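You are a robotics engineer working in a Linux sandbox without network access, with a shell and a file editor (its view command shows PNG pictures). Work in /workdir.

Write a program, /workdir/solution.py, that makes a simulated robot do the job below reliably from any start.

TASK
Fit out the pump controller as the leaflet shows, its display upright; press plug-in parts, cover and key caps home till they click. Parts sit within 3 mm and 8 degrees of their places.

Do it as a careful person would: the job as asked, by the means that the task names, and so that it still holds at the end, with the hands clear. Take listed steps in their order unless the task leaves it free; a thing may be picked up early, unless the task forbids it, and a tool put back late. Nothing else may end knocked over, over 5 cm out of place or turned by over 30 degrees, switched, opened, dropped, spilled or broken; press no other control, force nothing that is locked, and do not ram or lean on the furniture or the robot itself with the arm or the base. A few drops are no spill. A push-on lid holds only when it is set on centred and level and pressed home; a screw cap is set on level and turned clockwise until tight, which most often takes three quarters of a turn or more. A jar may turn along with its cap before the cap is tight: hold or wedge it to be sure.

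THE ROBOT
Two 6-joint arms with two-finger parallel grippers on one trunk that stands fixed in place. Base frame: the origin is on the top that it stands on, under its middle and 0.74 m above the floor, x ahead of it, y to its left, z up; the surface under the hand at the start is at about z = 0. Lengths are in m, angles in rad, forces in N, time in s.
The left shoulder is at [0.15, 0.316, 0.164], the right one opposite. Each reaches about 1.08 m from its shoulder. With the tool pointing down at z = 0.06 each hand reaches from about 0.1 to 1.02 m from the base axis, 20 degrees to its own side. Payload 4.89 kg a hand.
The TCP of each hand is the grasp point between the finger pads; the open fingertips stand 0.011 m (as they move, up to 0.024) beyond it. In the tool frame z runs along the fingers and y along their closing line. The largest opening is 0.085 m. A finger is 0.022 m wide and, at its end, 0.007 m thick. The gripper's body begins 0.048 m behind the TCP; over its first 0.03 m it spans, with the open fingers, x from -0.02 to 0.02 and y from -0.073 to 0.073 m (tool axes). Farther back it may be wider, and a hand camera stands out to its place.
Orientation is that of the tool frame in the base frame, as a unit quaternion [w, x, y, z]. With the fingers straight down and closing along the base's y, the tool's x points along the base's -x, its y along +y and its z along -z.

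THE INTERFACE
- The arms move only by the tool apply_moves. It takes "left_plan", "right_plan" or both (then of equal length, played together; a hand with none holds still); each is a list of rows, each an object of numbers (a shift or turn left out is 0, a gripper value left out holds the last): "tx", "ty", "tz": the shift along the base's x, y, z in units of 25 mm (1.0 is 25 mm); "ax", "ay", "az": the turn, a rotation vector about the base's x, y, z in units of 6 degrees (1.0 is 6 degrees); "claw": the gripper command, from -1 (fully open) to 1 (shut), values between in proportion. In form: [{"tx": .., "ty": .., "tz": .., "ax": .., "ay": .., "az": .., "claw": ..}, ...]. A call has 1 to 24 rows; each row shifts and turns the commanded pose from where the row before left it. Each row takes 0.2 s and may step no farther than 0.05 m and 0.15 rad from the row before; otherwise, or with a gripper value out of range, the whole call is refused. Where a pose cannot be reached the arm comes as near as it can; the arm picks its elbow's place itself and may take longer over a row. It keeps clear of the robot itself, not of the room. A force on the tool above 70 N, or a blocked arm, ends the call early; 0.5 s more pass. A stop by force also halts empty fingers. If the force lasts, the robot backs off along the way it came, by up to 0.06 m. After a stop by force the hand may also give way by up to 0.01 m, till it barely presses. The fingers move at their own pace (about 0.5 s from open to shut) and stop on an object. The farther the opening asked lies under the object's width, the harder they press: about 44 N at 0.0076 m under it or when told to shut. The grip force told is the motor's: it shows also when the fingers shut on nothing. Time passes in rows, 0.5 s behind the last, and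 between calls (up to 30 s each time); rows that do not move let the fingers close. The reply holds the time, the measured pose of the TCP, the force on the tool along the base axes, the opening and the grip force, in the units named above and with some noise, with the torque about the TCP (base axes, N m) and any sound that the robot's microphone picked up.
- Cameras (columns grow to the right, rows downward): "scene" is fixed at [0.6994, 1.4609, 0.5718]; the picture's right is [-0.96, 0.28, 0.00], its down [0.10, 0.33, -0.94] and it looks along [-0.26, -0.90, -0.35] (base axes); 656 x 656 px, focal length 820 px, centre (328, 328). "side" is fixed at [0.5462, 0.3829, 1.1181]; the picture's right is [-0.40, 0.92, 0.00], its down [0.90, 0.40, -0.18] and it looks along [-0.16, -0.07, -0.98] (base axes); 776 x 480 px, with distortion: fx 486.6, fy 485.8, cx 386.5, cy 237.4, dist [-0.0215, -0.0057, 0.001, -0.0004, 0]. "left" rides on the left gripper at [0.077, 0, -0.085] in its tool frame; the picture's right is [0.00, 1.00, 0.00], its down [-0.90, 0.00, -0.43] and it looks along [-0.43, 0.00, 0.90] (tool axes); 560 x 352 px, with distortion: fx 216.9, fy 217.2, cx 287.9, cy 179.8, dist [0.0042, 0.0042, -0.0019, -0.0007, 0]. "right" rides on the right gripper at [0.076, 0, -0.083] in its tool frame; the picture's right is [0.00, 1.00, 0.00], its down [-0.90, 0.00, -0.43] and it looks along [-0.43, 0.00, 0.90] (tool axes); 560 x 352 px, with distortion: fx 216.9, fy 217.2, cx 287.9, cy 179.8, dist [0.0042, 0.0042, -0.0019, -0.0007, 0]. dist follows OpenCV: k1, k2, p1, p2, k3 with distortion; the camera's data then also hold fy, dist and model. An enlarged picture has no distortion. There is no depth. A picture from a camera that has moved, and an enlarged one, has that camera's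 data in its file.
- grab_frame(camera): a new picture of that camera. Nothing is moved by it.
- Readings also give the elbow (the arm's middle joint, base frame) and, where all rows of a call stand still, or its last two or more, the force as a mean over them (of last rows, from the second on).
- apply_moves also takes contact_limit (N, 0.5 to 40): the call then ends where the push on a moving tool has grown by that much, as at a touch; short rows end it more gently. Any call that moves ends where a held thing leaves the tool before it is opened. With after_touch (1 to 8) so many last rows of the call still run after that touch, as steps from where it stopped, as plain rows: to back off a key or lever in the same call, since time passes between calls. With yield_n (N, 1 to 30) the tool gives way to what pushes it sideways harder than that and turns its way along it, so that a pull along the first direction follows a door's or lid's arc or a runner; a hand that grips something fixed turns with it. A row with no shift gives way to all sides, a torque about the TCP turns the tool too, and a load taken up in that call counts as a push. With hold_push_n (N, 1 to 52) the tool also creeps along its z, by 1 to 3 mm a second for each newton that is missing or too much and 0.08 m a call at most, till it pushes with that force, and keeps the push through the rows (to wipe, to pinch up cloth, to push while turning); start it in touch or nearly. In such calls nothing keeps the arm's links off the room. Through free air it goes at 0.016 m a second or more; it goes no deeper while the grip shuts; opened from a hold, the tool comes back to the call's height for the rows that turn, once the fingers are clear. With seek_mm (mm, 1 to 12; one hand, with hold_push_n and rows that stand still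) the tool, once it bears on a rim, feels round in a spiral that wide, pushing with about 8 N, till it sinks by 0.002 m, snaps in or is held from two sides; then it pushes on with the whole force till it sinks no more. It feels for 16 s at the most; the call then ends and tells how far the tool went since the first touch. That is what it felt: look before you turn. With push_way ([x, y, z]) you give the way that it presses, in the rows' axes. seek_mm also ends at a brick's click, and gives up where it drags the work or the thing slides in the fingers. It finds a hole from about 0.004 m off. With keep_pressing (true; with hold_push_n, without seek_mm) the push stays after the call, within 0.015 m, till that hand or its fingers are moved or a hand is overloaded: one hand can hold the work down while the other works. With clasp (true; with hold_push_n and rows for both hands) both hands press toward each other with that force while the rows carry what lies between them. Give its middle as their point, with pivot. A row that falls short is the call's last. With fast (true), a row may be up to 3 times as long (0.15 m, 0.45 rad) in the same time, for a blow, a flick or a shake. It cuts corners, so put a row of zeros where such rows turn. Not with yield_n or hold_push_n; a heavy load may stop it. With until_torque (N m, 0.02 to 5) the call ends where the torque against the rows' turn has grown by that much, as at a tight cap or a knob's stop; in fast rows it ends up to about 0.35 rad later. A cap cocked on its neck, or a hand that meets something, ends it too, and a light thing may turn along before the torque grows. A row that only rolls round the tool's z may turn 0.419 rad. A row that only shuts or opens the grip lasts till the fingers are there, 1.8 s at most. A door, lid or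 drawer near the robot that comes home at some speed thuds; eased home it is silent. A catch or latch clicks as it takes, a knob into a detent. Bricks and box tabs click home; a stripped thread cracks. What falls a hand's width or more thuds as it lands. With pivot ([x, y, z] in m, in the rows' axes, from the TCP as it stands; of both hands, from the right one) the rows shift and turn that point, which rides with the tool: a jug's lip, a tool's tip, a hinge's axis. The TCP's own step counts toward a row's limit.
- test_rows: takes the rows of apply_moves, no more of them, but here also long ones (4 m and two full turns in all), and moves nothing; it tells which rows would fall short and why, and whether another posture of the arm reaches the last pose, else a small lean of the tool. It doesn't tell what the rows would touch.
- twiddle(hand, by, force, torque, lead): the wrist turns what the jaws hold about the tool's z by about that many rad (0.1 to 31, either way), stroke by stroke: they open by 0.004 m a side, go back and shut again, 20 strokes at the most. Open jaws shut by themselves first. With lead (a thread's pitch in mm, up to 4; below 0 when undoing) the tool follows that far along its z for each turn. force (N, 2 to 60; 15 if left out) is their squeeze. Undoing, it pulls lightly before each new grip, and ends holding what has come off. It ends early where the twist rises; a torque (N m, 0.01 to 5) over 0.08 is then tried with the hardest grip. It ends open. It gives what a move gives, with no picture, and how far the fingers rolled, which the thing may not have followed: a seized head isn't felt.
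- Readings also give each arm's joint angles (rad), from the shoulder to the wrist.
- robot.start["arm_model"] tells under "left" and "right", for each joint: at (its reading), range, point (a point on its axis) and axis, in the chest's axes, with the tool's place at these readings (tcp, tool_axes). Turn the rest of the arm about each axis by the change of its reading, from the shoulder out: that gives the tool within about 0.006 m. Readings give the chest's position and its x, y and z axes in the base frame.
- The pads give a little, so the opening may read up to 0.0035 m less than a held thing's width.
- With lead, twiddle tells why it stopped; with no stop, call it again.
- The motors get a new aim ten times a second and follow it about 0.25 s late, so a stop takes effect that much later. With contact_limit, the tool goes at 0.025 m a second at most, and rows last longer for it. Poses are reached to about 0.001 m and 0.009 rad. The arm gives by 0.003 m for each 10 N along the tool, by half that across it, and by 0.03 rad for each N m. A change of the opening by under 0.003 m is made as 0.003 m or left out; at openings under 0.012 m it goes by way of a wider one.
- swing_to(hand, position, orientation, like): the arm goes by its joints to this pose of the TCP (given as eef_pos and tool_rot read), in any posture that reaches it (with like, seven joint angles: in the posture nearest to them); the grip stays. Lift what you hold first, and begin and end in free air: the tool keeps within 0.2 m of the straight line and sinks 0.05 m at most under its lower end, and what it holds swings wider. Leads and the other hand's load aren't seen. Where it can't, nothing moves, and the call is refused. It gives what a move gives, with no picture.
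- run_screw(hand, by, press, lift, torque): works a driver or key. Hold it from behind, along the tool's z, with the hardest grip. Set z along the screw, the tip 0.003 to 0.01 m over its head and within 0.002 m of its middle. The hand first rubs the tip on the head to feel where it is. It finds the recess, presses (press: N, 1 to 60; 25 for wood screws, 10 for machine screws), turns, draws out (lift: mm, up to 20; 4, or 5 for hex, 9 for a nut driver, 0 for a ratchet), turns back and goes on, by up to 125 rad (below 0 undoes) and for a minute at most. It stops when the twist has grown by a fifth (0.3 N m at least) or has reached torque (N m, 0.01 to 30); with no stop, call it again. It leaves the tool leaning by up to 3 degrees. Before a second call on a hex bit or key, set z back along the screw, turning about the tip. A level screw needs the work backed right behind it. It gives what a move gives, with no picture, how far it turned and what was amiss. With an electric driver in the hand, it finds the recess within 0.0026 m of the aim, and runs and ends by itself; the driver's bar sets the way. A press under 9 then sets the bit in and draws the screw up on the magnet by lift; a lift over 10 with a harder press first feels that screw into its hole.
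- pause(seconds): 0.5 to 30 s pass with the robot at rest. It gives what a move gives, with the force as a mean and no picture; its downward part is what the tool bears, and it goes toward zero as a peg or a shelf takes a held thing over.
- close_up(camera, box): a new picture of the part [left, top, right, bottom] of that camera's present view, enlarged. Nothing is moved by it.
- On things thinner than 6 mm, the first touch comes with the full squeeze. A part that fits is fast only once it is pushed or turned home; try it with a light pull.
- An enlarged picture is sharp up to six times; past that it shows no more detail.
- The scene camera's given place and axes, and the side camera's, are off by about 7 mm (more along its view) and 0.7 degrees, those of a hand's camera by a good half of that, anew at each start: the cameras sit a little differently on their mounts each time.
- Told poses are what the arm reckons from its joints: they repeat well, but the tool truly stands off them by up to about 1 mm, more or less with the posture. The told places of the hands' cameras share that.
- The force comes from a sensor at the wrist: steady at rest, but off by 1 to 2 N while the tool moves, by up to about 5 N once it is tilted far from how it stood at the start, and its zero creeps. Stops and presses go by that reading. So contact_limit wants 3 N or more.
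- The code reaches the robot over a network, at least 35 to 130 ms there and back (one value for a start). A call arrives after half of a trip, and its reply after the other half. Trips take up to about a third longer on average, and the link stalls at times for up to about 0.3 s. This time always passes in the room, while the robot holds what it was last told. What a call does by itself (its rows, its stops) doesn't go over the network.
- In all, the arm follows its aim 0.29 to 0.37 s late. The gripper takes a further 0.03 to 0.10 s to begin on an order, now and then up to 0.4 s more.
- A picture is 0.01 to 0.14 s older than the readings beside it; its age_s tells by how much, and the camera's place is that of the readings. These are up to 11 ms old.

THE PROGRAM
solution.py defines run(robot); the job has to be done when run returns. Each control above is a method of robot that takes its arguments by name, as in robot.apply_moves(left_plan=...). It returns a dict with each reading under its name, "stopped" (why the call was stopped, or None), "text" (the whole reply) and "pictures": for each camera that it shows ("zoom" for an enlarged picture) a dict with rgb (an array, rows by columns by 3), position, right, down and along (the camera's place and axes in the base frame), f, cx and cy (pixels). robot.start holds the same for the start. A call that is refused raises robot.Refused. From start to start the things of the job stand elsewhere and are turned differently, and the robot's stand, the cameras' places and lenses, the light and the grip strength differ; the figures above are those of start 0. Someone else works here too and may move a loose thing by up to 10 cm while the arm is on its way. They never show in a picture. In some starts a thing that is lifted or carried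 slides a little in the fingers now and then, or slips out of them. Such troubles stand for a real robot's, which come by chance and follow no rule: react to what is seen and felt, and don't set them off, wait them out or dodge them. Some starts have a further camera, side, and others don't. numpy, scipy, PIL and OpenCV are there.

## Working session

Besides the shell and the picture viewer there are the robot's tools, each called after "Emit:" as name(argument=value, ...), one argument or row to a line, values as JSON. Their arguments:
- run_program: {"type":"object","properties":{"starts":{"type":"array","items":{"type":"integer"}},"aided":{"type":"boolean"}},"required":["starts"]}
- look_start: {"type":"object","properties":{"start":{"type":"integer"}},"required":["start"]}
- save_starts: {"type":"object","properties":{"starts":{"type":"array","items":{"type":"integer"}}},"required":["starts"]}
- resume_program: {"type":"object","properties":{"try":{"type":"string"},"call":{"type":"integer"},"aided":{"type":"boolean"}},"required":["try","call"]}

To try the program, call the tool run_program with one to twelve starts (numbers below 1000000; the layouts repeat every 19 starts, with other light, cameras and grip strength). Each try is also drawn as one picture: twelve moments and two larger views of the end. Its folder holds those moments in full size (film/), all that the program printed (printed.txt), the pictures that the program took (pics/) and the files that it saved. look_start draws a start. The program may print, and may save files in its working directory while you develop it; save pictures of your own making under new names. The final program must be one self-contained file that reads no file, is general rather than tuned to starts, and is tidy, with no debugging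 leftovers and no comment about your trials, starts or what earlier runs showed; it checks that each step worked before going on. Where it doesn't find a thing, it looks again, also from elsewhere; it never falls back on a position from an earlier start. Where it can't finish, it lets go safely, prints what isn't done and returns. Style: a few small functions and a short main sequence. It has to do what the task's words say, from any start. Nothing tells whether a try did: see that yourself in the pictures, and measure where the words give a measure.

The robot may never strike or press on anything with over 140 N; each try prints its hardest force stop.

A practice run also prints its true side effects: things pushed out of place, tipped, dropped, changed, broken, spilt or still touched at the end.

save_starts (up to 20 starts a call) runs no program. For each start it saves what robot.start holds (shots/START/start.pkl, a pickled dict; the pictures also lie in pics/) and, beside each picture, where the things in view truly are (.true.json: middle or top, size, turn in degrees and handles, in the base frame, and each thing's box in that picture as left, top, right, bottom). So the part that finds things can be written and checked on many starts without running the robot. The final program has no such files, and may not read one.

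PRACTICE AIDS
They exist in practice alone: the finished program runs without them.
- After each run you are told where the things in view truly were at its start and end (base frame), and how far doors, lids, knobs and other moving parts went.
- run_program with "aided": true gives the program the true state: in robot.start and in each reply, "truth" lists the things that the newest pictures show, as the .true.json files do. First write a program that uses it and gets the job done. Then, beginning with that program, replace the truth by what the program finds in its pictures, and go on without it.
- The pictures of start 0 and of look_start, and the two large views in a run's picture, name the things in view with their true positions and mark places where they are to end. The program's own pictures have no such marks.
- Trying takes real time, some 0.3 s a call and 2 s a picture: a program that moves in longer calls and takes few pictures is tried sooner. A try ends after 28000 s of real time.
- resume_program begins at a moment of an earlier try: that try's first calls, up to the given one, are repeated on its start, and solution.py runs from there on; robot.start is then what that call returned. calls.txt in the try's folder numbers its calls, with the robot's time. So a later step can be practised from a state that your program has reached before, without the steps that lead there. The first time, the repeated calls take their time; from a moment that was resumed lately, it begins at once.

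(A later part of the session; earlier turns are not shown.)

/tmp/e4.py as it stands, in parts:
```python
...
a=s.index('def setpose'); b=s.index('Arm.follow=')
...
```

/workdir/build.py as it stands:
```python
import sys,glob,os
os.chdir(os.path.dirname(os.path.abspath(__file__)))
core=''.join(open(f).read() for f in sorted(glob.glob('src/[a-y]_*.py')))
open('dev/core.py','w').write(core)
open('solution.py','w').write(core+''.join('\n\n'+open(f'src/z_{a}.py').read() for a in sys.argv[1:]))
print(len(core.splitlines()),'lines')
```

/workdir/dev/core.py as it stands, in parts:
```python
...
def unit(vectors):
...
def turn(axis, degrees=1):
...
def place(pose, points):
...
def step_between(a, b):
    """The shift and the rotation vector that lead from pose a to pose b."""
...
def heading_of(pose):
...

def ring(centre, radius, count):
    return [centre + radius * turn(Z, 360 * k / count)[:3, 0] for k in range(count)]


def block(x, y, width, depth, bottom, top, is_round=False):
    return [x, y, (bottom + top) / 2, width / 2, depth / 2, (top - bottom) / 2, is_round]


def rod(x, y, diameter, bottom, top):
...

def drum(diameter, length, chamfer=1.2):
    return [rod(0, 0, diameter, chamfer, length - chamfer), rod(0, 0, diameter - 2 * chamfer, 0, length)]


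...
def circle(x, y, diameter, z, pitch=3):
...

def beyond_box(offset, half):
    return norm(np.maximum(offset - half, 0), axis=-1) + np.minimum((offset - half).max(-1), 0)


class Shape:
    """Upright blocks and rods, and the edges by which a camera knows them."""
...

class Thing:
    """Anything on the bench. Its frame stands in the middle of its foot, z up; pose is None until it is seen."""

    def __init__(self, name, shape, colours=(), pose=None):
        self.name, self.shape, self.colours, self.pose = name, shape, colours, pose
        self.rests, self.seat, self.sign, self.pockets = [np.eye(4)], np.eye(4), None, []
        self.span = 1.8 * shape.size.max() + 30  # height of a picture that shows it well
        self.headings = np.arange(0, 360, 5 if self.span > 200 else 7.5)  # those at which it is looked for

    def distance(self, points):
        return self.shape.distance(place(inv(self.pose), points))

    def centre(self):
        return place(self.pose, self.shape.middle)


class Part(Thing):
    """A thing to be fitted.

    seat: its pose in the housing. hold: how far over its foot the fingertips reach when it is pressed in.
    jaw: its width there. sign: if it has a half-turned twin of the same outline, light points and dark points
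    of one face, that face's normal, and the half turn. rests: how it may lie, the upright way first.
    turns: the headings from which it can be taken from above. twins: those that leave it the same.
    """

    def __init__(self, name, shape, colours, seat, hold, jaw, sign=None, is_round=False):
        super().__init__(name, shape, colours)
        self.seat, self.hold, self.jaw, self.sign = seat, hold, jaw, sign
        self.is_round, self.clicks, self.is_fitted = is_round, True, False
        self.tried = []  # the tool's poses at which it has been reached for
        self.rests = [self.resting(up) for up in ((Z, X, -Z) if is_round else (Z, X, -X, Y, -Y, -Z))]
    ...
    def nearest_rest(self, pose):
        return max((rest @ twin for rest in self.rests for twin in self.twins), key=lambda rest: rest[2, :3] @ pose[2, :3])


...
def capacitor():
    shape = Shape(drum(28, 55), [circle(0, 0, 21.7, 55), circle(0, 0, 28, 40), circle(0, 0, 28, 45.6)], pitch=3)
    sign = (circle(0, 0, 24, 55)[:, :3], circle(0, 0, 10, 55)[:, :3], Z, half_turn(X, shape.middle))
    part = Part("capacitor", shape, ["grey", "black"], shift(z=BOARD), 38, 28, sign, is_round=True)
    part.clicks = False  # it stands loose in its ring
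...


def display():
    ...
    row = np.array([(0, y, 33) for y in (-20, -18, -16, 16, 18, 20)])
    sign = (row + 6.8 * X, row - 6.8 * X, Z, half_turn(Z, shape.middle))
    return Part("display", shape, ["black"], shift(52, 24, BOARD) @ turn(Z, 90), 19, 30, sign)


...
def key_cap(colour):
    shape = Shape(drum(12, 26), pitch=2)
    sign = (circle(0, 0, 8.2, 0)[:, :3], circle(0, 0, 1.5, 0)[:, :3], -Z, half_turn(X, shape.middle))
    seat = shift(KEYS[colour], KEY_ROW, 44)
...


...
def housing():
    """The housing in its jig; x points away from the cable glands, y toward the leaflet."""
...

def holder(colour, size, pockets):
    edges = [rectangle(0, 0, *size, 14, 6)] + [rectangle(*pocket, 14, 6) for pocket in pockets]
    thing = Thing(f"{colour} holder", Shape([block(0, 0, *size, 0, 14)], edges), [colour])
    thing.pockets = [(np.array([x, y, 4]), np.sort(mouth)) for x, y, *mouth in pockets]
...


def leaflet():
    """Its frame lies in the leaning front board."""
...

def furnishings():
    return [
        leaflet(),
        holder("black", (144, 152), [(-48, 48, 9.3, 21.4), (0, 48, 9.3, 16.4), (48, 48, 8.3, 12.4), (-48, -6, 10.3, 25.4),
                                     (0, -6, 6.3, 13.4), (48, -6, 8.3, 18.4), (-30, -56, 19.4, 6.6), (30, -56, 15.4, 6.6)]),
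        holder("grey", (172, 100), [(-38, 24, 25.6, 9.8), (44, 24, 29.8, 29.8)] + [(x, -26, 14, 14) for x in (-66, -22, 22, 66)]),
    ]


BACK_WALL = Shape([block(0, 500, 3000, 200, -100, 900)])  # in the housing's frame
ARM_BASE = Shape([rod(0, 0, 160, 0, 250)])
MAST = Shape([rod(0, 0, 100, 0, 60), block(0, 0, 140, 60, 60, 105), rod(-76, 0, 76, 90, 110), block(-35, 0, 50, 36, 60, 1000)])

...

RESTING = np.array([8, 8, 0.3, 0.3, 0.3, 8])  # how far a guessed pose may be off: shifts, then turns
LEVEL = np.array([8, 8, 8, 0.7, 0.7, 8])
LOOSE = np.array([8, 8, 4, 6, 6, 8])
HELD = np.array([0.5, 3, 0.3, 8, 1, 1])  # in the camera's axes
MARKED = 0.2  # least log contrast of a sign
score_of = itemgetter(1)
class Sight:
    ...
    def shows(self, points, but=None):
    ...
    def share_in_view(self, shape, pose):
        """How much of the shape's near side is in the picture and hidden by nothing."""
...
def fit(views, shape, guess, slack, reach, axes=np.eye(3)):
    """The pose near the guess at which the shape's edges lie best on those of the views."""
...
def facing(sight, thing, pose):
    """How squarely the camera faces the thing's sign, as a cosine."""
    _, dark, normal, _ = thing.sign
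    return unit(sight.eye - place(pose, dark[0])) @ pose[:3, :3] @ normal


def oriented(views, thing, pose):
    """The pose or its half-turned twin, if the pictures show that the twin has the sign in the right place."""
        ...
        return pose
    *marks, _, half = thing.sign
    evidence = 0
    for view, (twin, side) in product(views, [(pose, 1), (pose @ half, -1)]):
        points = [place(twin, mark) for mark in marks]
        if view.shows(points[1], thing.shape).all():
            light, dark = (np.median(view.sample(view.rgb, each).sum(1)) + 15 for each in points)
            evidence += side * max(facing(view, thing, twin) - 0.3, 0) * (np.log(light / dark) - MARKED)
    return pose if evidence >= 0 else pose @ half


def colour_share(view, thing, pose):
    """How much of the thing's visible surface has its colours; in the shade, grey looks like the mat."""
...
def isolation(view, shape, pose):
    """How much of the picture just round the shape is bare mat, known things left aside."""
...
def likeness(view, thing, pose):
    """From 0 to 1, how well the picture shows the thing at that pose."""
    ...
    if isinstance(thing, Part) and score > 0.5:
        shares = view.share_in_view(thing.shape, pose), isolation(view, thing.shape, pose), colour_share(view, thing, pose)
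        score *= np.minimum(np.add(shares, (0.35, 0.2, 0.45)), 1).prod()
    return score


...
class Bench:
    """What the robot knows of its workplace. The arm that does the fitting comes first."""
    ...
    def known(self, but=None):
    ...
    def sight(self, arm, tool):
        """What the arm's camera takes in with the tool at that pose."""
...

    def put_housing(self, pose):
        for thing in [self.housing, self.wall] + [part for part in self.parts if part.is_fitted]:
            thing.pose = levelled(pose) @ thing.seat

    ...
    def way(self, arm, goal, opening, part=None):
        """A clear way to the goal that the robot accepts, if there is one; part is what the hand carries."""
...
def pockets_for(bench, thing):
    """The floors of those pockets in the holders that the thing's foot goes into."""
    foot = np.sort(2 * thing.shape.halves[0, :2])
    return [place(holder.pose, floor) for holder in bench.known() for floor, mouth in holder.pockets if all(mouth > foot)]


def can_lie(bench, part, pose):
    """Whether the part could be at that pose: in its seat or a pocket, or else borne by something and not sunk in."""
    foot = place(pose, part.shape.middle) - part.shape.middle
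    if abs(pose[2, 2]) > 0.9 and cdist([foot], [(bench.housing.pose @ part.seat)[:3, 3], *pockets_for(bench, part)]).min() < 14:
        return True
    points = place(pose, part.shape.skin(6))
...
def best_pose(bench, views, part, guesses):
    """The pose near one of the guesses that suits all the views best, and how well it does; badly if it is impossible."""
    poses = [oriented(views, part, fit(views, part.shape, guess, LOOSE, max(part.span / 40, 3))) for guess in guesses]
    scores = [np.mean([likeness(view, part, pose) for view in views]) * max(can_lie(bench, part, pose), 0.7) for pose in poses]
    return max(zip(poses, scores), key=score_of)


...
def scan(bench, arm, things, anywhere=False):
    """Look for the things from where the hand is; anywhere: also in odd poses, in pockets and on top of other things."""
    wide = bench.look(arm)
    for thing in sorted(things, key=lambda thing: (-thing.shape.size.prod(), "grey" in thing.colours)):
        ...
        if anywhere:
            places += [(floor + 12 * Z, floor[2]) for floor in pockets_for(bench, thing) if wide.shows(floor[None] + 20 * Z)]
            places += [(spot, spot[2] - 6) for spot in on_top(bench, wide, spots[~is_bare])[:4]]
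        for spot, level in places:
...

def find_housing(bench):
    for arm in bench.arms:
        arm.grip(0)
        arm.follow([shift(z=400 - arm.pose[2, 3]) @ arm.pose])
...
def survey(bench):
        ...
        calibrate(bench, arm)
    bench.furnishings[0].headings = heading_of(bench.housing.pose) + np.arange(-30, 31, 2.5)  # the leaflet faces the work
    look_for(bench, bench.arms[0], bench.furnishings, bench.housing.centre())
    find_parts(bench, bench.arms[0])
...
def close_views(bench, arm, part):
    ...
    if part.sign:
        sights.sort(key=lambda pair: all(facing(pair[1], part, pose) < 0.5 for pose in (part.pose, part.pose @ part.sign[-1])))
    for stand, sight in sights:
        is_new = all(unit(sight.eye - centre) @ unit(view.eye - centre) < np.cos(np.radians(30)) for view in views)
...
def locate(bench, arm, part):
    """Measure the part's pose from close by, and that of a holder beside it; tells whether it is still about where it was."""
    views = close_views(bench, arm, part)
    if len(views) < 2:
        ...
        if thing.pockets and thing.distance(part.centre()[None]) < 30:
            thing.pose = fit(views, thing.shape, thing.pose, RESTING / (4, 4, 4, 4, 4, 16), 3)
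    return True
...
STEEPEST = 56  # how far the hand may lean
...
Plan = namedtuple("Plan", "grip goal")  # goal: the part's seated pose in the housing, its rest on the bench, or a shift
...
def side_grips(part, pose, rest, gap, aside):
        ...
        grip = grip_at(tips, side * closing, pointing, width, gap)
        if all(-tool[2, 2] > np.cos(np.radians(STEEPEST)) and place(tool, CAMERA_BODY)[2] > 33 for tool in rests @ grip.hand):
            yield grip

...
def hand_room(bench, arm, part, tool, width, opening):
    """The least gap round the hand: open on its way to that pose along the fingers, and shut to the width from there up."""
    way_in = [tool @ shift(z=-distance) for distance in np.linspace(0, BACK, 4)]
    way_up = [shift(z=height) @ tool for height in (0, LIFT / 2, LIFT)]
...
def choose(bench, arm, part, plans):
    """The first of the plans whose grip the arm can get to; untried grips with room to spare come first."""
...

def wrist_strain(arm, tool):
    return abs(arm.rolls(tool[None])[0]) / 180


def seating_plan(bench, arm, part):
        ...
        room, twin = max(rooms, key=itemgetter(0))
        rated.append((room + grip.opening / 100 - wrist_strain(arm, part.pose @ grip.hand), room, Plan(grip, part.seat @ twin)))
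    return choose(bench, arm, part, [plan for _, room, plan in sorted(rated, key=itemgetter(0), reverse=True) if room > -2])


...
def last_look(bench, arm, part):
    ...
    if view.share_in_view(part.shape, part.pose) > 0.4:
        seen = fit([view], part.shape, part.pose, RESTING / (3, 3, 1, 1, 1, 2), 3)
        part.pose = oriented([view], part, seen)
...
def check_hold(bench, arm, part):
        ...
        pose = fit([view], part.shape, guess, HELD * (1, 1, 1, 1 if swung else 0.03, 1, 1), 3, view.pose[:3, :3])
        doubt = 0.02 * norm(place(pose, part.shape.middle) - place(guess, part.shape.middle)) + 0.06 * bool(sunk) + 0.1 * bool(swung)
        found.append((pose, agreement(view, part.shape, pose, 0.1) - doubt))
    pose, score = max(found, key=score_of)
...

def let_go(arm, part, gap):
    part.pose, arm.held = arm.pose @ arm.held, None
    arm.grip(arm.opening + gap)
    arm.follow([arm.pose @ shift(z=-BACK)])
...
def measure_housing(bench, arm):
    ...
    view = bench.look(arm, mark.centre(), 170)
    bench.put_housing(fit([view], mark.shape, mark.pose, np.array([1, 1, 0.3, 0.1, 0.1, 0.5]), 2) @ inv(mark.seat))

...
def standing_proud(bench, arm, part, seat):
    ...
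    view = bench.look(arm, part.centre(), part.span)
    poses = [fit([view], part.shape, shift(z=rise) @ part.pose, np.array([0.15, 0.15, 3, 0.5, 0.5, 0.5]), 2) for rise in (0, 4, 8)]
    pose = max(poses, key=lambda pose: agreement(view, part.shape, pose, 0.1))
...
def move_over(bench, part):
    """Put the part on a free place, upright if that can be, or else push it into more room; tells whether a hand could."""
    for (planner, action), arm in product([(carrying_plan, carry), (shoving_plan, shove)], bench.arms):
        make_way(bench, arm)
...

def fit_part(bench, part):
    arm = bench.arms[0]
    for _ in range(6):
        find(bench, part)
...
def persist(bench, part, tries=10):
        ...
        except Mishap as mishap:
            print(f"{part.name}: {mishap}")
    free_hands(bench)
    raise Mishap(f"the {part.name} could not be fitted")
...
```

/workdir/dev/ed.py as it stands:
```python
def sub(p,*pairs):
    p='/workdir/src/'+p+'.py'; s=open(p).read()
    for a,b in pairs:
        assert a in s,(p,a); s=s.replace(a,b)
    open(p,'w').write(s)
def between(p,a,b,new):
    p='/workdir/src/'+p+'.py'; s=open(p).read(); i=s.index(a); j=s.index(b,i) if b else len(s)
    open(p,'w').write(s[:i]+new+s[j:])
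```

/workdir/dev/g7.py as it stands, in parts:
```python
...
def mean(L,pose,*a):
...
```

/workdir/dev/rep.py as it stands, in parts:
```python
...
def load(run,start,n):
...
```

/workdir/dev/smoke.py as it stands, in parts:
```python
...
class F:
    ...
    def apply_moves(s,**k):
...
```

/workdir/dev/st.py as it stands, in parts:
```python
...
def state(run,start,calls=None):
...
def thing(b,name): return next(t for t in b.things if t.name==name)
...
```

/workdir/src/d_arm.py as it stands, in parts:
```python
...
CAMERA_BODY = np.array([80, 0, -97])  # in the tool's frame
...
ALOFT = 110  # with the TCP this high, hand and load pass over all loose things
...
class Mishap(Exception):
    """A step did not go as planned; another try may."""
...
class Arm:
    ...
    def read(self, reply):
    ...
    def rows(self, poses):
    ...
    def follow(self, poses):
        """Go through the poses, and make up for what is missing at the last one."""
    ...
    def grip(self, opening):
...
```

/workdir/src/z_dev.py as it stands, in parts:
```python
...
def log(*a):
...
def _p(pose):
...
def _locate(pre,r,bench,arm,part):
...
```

```bash
cd /workdir && cp -r src src_bak_c8b && python3 - <<'EOF'
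import sys; sys.path.insert(0,'dev')
from ed import *
sub('a_geometry',
('''def ring(centre, radius, count):
''','''def ring(centre, radius, count):
    """Points on a level circle."""
'''),
('''def block(x, y, width, depth, bottom, top, is_round=False):
''','''def block(x, y, width, depth, bottom, top, is_round=False):
    """A solid of a Shape: its centre, its half sizes, and whether it is a rod."""
'''),
('''def drum(diameter, length, chamfer=1.2):
''','''def drum(diameter, length, chamfer=1.2):
    """The solids of a rod with chamfered ends."""
'''),
('''def beyond_box(offset, half):
''','''def beyond_box(offset, half):
    """Signed distance to a box of these half sizes, from the unsigned offsets to its centre."""
'''))
sub('b_things',
('''        return max((rest @ twin for rest in self.rests for twin in self.twins), key=lambda rest: rest[2, :3] @ pose[2, :3])
''','''        rests = [rest @ twin for rest in self.rests for twin in self.twins]
        return max(rests, key=lambda rest: rest[2, :3] @ pose[2, :3])
'''),
('''def holder(colour, size, pockets):
''','''def holder(colour, size, pockets):
    """A tray for the parts; each pocket is x, y, width and depth."""
'''))
between('b_things','def furnishings():',None,'''def furnishings():
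    plug_in_pockets = [(-48, 48, 9.3, 21.4), (0, 48, 9.3, 16.4), (48, 48, 8.3, 12.4), (-48, -6, 10.3, 25.4),
                       (0, -6, 6.3, 13.4), (48, -6, 8.3, 18.4), (-30, -56, 19.4, 6.6), (30, -56, 15.4, 6.6)]
    other_pockets = [(-38, 24, 25.6, 9.8), (44, 24, 29.8, 29.8)] + [(x, -26, 14, 14) for x in (-66, -22, 22, 66)]
    return [leaflet(), holder("black", (144, 152), plug_in_pockets), holder("grey", (172, 100), other_pockets)]


BACK_WALL = Shape([block(0, 500, 3000, 200, -100, 900)])  # in the housing's frame
ARM_BASE = Shape([rod(0, 0, 160, 0, 250)])
MAST = Shape([rod(0, 0, 100, 0, 60), block(0, 0, 140, 60, 60, 105), rod(-76, 0, 76, 90, 110),
              block(-35, 0, 50, 36, 60, 1000)])  # the robot's own, between its arms
''')
sub('c_vision',
('''RESTING = np.array([8, 8, 0.3, 0.3, 0.3, 8])  # how far a guessed pose may be off: shifts, then turns
LEVEL = np.array([8, 8, 8, 0.7, 0.7, 8])
LOOSE = np.array([8, 8, 4, 6, 6, 8])
HELD = np.array([0.5, 3, 0.3, 8, 1, 1])  # in the camera's axes
''','''# Slacks: how far a guessed pose may be off, along x, y, z and about them.
LOOSE = np.array([8, 8, 4, 6, 6, 8])
LEVEL = np.array([8, 8, 8, 0.7, 0.7, 8])
RESTING = np.array([8, 8, 0.3, 0.3, 0.3, 8])
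MEASURED = np.array([2.7, 2.7, 0.3, 0.3, 0.3, 4])
STEADY = np.array([1, 1, 0.3, 0.1, 0.1, 0.5])
IN_SOCKET = np.array([0.15, 0.15, 3, 0.5, 0.5, 0.5])
HELD = np.array([0.5, 3, 0.3, 8, 1, 1])  # in the camera's axes

'''),
('''        shares = view.share_in_view(thing.shape, pose), isolation(view, thing.shape, pose), colour_share(view, thing, pose)
        score *= np.minimum(np.add(shares, (0.35, 0.2, 0.45)), 1).prod()
''','''        score *= min(view.share_in_view(thing.shape, pose) + 0.35, 1)
        score *= min(isolation(view, thing.shape, pose) + 0.2, 1)
        score *= min(colour_share(view, thing, pose) + 0.45, 1)
'''))
sub('e_bench',
('''    return [place(holder.pose, floor) for holder in bench.known() for floor, mouth in holder.pockets if all(mouth > foot)]
''','''    return [place(each.pose, floor) for each in bench.known() for floor, mouth in each.pockets if all(mouth > foot)]
'''),
('''    if abs(pose[2, 2]) > 0.9 and cdist([foot], [(bench.housing.pose @ part.seat)[:3, 3], *pockets_for(bench, part)]).min() < 14:
''','''    floors = [(bench.housing.pose @ part.seat)[:3, 3], *pockets_for(bench, part)]
    if abs(pose[2, 2]) > 0.9 and cdist([foot], floors).min() < 14:
'''),
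('''    """The pose near one of the guesses that suits all the views best, and how well it does; badly if it is impossible."""
    poses = [oriented(views, part, fit(views, part.shape, guess, LOOSE, max(part.span / 40, 3))) for guess in guesses]
    scores = [np.mean([likeness(view, part, pose) for view in views]) * max(can_lie(bench, part, pose), 0.7) for pose in poses]
    return max(zip(poses, scores), key=score_of)
''','''    """The pose near one of the guesses that suits all the views best, and how well it does."""
    def rated(guess):
        pose = oriented(views, part, fit(views, part.shape, guess, LOOSE, max(part.span / 40, 3)))
        score = np.mean([likeness(view, part, pose) for view in views])
        return pose, score if can_lie(bench, part, pose) else 0.7 * score

    return max(map(rated, guesses), key=score_of)
'''),
('''    """Look for the things from where the hand is; anywhere: also in odd poses, in pockets and on top of other things."""
''','''    """Look for the things from where the hand is; anywhere: also in odd poses, in pockets and on other things."""
'''),
('''            places += [(floor + 12 * Z, floor[2]) for floor in pockets_for(bench, thing) if wide.shows(floor[None] + 20 * Z)]
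''','''            floors = [floor for floor in pockets_for(bench, thing) if wide.shows(floor[None] + 20 * Z)]
            places += [(floor + 12 * Z, floor[2]) for floor in floors]
'''),
('''def find_housing(bench):
''','''def find_housing(bench):
    """Look for the housing from high up, with either hand and the cameras turned several ways."""
'''),
('''    bench.furnishings[0].headings = heading_of(bench.housing.pose) + np.arange(-30, 31, 2.5)  # the leaflet faces the work
''','''    leaflet_stand = bench.furnishings[0]  # it faces the work
    leaflet_stand.headings = heading_of(bench.housing.pose) + np.arange(-30, 31, 2.5)
'''),
('''        sights.sort(key=lambda pair: all(facing(pair[1], part, pose) < 0.5 for pose in (part.pose, part.pose @ part.sign[-1])))
''','''        both_ways = part.pose, part.pose @ part.sign.half_turn
        sights.sort(key=lambda pair: all(facing(pair[1], part, pose) < 0.5 for pose in both_ways))
'''),
('''    """Measure the part's pose from close by, and that of a holder beside it; tells whether it is still about where it was."""
''','''    """Measure the part's pose from close by, and that of a holder beside it; False if the part is not there."""
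'''),
("RESTING / (4, 4, 4, 4, 4, 16), 3)","STEADY, 3)"),
('''    def put_housing(self, pose):
''','''    def put_housing(self, pose):
        """Give the housing its pose, and with it the wall and the fitted parts."""
'''))
sub('b_things',
('''

class Thing:''','''
# What tells a part from its half-turned twin: light and dark points of one face, and that face's normal.
Sign = namedtuple("Sign", "light dark normal half_turn")


class Thing:'''),
('''    jaw: its width there. sign: if it has a half-turned twin of the same outline, light points and dark points
    of one face, that face's normal, and the half turn. rests: how it may lie, the upright way first.
''','''    jaw: its width there. rests: how it may lie, the upright way first.
'''),
("    sign = (circle(0, 0, 24, 55)","    sign = Sign(circle(0, 0, 24, 55)"),
("    sign = (row + 6.8","    sign = Sign(row + 6.8"),
("    sign = (circle(0, 0, 8.2, 0)","    sign = Sign(circle(0, 0, 8.2, 0)"))
sub('c_vision',
('''    _, dark, normal, _ = thing.sign
    return unit(sight.eye - place(pose, dark[0])) @ pose[:3, :3] @ normal
''','''    return unit(sight.eye - place(pose, thing.sign.dark[0])) @ pose[:3, :3] @ thing.sign.normal
'''),
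('''    *marks, _, half = thing.sign
    evidence = 0
    for view, (twin, side) in product(views, [(pose, 1), (pose @ half, -1)]):
        points = [place(twin, mark) for mark in marks]
''','''    twin, evidence = pose @ thing.sign.half_turn, 0
    for view, (guess, side) in product(views, [(pose, 1), (twin, -1)]):
        points = place(guess, thing.sign.light), place(guess, thing.sign.dark)
'''),
("max(facing(view, thing, twin) - 0.3, 0)","max(facing(view, thing, guess) - 0.3, 0)"),
("    return pose if evidence >= 0 else pose @ half\n","    return pose if evidence >= 0 else twin\n"))
sub('f_job',
('''        if all(-tool[2, 2] > np.cos(np.radians(STEEPEST)) and place(tool, CAMERA_BODY)[2] > 33 for tool in rests @ grip.hand):
''','''        tools = rests @ grip.hand
        if all(-tool[2, 2] > np.cos(np.radians(STEEPEST)) and place(tool, CAMERA_BODY)[2] > 33 for tool in tools):
'''),
('''    """The least gap round the hand: open on its way to that pose along the fingers, and shut to the width from there up."""
''','''    """The least gap round the hand: open on its way in along the fingers, and shut to the width on its way up."""
'''),
('''def wrist_strain(arm, tool):
''','''def wrist_strain(arm, tool):
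    """How far the last joint is from its middle, from 0 to 1."""
'''),
('''        rated.append((room + grip.opening / 100 - wrist_strain(arm, part.pose @ grip.hand), room, Plan(grip, part.seat @ twin)))
    return choose(bench, arm, part, [plan for _, room, plan in sorted(rated, key=itemgetter(0), reverse=True) if room > -2])
''','''        if room > -2:
            cost = wrist_strain(arm, part.pose @ grip.hand) - room - grip.opening / 100
            rated.append((cost, Plan(grip, part.seat @ twin)))
    return choose(bench, arm, part, [plan for _, plan in sorted(rated, key=itemgetter(0))])
'''),
("RESTING / (3, 3, 1, 1, 1, 2), 3)","MEASURED, 3)"),
('''        doubt = 0.02 * norm(place(pose, part.shape.middle) - place(guess, part.shape.middle)) + 0.06 * bool(sunk) + 0.1 * bool(swung)
''','''        drift = norm(place(pose, part.shape.middle) - place(guess, part.shape.middle))
        doubt = 0.02 * drift + 0.06 * bool(sunk) + 0.1 * bool(swung)
'''),
("np.array([1, 1, 0.3, 0.1, 0.1, 0.5]), 2)","STEADY, 2)"),
("np.array([0.15, 0.15, 3, 0.5, 0.5, 0.5]), 2)","IN_SOCKET, 2)"),
('''    """Put the part on a free place, upright if that can be, or else push it into more room; tells whether a hand could."""
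''','''    """Put the part on a free place, upright if that can be, or push it into more room; tells whether a hand could."""
'''),
('''def let_go(arm, part, gap):
''','''def let_go(arm, part, gap):
    """Open the fingers by the gap and draw the hand back."""
'''),
('''def fit_part(bench, part):
''','''def fit_part(bench, part):
    """Turn or move the part until it can be taken from above, then press it in."""
'''),
('''            print(f"{part.name}: {mishap}")
''','''            print(f"Trouble with the {part.name}: {mishap}.")
'''))
EOF
python3 build.py dev && python3 dev/smoke.py; grep -n '.\{121,\}' src/[a-f]_*.py; grep -n "sign" src/[a-f]_*.py | cut -c1-150; timeout 300 python3 dev/plan2.py 5
```

```text
1587 lines
end 0.0 14 2
smoke ok
src/a_geometry.py:136:    """Signed distance to a box of these half sizes, from the unsigned offsets to its centre."""
src/b_things.py:21:        self.rests, self.seat, self.sign, self.pockets = [np.eye(4)], np.eye(4), None, []
src/b_things.py:40:    def __init__(self, name, shape, colours, seat, hold, jaw, sign=None, is_round=False):
src/b_things.py:42:        self.seat, self.hold, self.jaw, self.sign = seat, hold, jaw, sign
src/b_things.py:47:        self.twins = self.turns if is_round or not sign else self.turns[:1]
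src/b_things.py:83:    sign = Sign(circle(0, 0, 24, 55)[:, :3], circle(0, 0, 10, 55)[:, :3], Z, half_turn(X, shape.middle))
src/b_things.py:84:    part = Part("capacitor", shape, ["grey", "black"], shift(z=BOARD), 38, 28, sign, is_round=True)
src/b_things.py:93:    sign = Sign(row + 6.8 * X, row - 6.8 * X, Z, half_turn(Z, shape.middle))
src/b_things.py:94:    return Part("display", shape, ["black"], shift(52, 24, BOARD) @ turn(Z, 90), 19, 30, sign)
src/b_things.py:108:    sign = Sign(circle(0, 0, 8.2, 0)[:, :3], circle(0, 0, 1.5, 0)[:, :3], -Z, half_turn(X, shape.middle))
src/b_things.py:110:    return Part(f"{colour} key cap", shape, [colour.replace("white", "grey")], seat, 19.5, 12, sign, is_round=True)
src/c_vision.py:14:MARKED = 0.2  # least log contrast of a sign
src/c_vision.py:179:    """How squarely the camera faces the thing's sign, as a cosine."""
src/c_vision.py:180:    return unit(sight.eye - place(pose, thing.sign.dark[0])) @ pose[:3, :3] @ thing.sign.normal
src/c_vision.py:184:    """The pose or its half-turned twin, if the pictures show that the twin has the sign in the right place."""
src/c_vision.py:185:    if not thing.sign:
src/c_vision.py:187:    twin, evidence = pose @ thing.sign.half_turn, 0
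src/c_vision.py:189:        points = place(guess, thing.sign.light), place(guess, thing.sign.dark)
src/e_bench.py:263:    """Up to two near pictures of the part's place from different sides, with its sign in view if that can be."""
src/e_bench.py:270:    if part.sign:
src/e_bench.py:271:        both_ways = part.pose, part.pose @ part.sign.half_turn
5  US US LUS LUS US US LUS LUS S S S LUS US LUS LUS 58s
```

```bash
cd /workdir && cat src/z_drop.py; cat > dev/c9.py <<'EOF'
from raw import *
from rep import load
import glob
b=state(34,211,0)
for f in sorted(glob.glob('runs/034_start211/v*_locate.pkl'))[::6]:
    D=load(34,211,int(f.split('/v')[1][:4])); p=thing(b,D['name'])
    for v in D['views']: v.blinds=[(p.shape if s is D['part'].shape else s,q) for s,q in v.blinds]
    pose,s=best_pose(b,D['views'],p,[D['guess'],D['guess']@turn(Z,180)]); print(D['name'],round(s,2),step_between(pose,D['pose']))
EOF
python3 dev/c9.py
```

```text
_line_up=line_up; _dropped=set(); _rng=np.random.default_rng()
def line_up(bench,arm,part,seat):
    if part.name not in _dropped and part.name!='cover' and _rng.random()<0.6:
        _dropped.add(part.name); xy=place(bench.housing.pose,np.array([_rng.uniform(-75,75),_rng.uniform(-45,45),0]))
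        for z in (110,140):
            goal=frame((xy[0],xy[1],z),(bench.housing.pose@seat@inv(arm.held))[:3,:3])
            if bench.go(arm,goal,part):
                arm.grip(arm.opening+20); part.pose,arm.held=arm.pose@arm.held,None; log('TESTDROP',part.name,_p(inv(bench.housing.pose)@part.pose)); raise Mishap('test drop')
    _dropped.add(part.name); return _line_up(bench,arm,part,seat)
_persist2=persist
def persist(bench,part):
    try: _persist2(bench,part,4)
    except Mishap as e: print('GAVE UP',part.name)
_p0=_p
grey plug 0.89 (array([ 0.1, -0. ,  0.1]), array([-0.4,  0.1, -0.1]))
blue relay 0.95 (array([ 0. , -0.1, -0.3]), array([ 0.6,  0. , -0. ]))
black relay 0.92 (array([-0. , -0. ,  0.5]), array([ 0.4, -0.3,  0. ]))
red fuse 0.98 (array([ 0. , -0. ,  0.5]), array([ 0. , -0.5,  0. ]))
cover 0.95 (array([-0.,  0.,  1.]), array([-0.1, -0.1,  0. ]))
white key cap 0.33 (array([25.6, 12.5,  0.3]), array([ -3.2,  -0. , 178.9]))
red key cap 0.99 (array([-0. ,  0. , -0.3]), array([ 89.5, 156. ,   0.3]))
```

```bash
cd /workdir && cat > src/z_slip.py <<'EOF'
_go=Bench.go; _rng=np.random.default_rng(); _count={}
def _slipping(self,arm,goal,part=None):
    if part is not None and _count.get(part.name,0)<2 and _rng.random()<0.33 and (way:=self.way(arm,goal,arm.opening,part)):
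        _count[part.name]=_count.get(part.name,0)+1
        k=int(_rng.integers(1,len(way))); k=min(k,max((i for i,p in enumerate(way) if p[2,3]>ALOFT-1),default=1)); rows=way[:k+1]
        n=min(len(rows),23); arm.follow(rows[:-n]) if len(rows)>n else None
        R=arm.rows(rows[-n:]); claw=float(np.clip(1-(arm.opening+14)/42.5,-1,1))
        for r in R[-3:]: r['claw']=claw
        arm.read(self.robot.apply_moves(**{arm.side+'_plan':R})); arm.aim=arm.pose; arm.grip(0)
        log('TESTDROP',part.name,_p(inv(self.housing.pose)@arm.pose@arm.held),'w',arm.opening); raise Mishap('test')
    return _go(self,arm,goal,part)
Bench.go=_slipping
_persist2=persist
def persist(bench,part):
    try: _persist2(bench,part,7)
    except Mishap as e: print('GAVE UP',part.name); log('GAVE UP',part.name)
_print=print
def print(*a):
    if ': test' not in str(a[0]): _print(*a)
EOF
python3 build.py dev slip && python3 dev/smoke.py
```

```text
1587 lines
end 0.0 11 1
Traceback (most recent call last):
  File "/workdir/solution.py", line 1676, in run
    try: _run(_Counting(robot))
         ~~~~^^^^^^^^^^^^^^^^^^
  File "/workdir/solution.py", line 1582, in run
    survey(bench)
    ~~~~~~^^^^^^^
  File "/workdir/solution.py", line 1612, in g
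    try: r=f(*a,**k)
           ~^^^^^^^^
  File "/workdir/solution.py", line 1080, in survey
    find_housing(bench)
    ~~~~~~~~~~~~^^^^^^^
  File "/workdir/solution.py", line 1027, in find_housing
    scan(bench, arm, [bench.housing])
    ~~~~^^^^^^^^^^^^^^^^^^^^^^^^^^^^^
  File "/workdir/solution.py", line 987, in scan
    wide = bench.look(arm)
  File "/workdir/solution.py", line 1617, in g
    after(pre,r,*a,**k); return r
    ~~~~~^^^^^^^^^^^^^^
  File "/workdir/solution.py", line 1622, in _look
    if point is None: log('wide',draw(v,None,None,'wide'),arm.side,_p(arm.pose))
                      ~~~^^^^^^^^^^^^^^^^^^^^^^^^^^^^^^^^^^^^^^^^^^^^^^^^^^^^^^^
  File "/workdir/solution.py", line 1594, in log
    with open('log.txt','a') as f: print(f'[{_T[0]:.0f}|{_CALLS[0]}]',*a,file=f)
                                   ~~~~~^^^^^^^^^^^^^^^^^^^^^^^^^^^^^^^^^^^^^^^^
TypeError: print() got an unexpected keyword argument 'file'

During handling of the above exception, another exception occurred:

Traceback (most recent call last):
  File "/workdir/dev/smoke.py", line 22, in <module>
    try: runpy.run_path('/workdir/solution.py')['run'](F())
         ~~~~~~~~~~~~~~~~~~~~~~~~~~~~~~~~~~~~~~~~~~~~~^^^^^
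  File "/workdir/solution.py", line 1677, in run
    except Exception: log(_tb.format_exc()); raise
                      ~~~^^^^^^^^^^^^^^^^^^
  File "/workdir/solution.py", line 1594, in log
    with open('log.txt','a') as f: print(f'[{_T[0]:.0f}|{_CALLS[0]}]',*a,file=f)
                                   ~~~~~^^^^^^^^^^^^^^^^^^^^^^^^^^^^^^^^^^^^^^^^
TypeError: print() got an unexpected keyword argument 'file'
```

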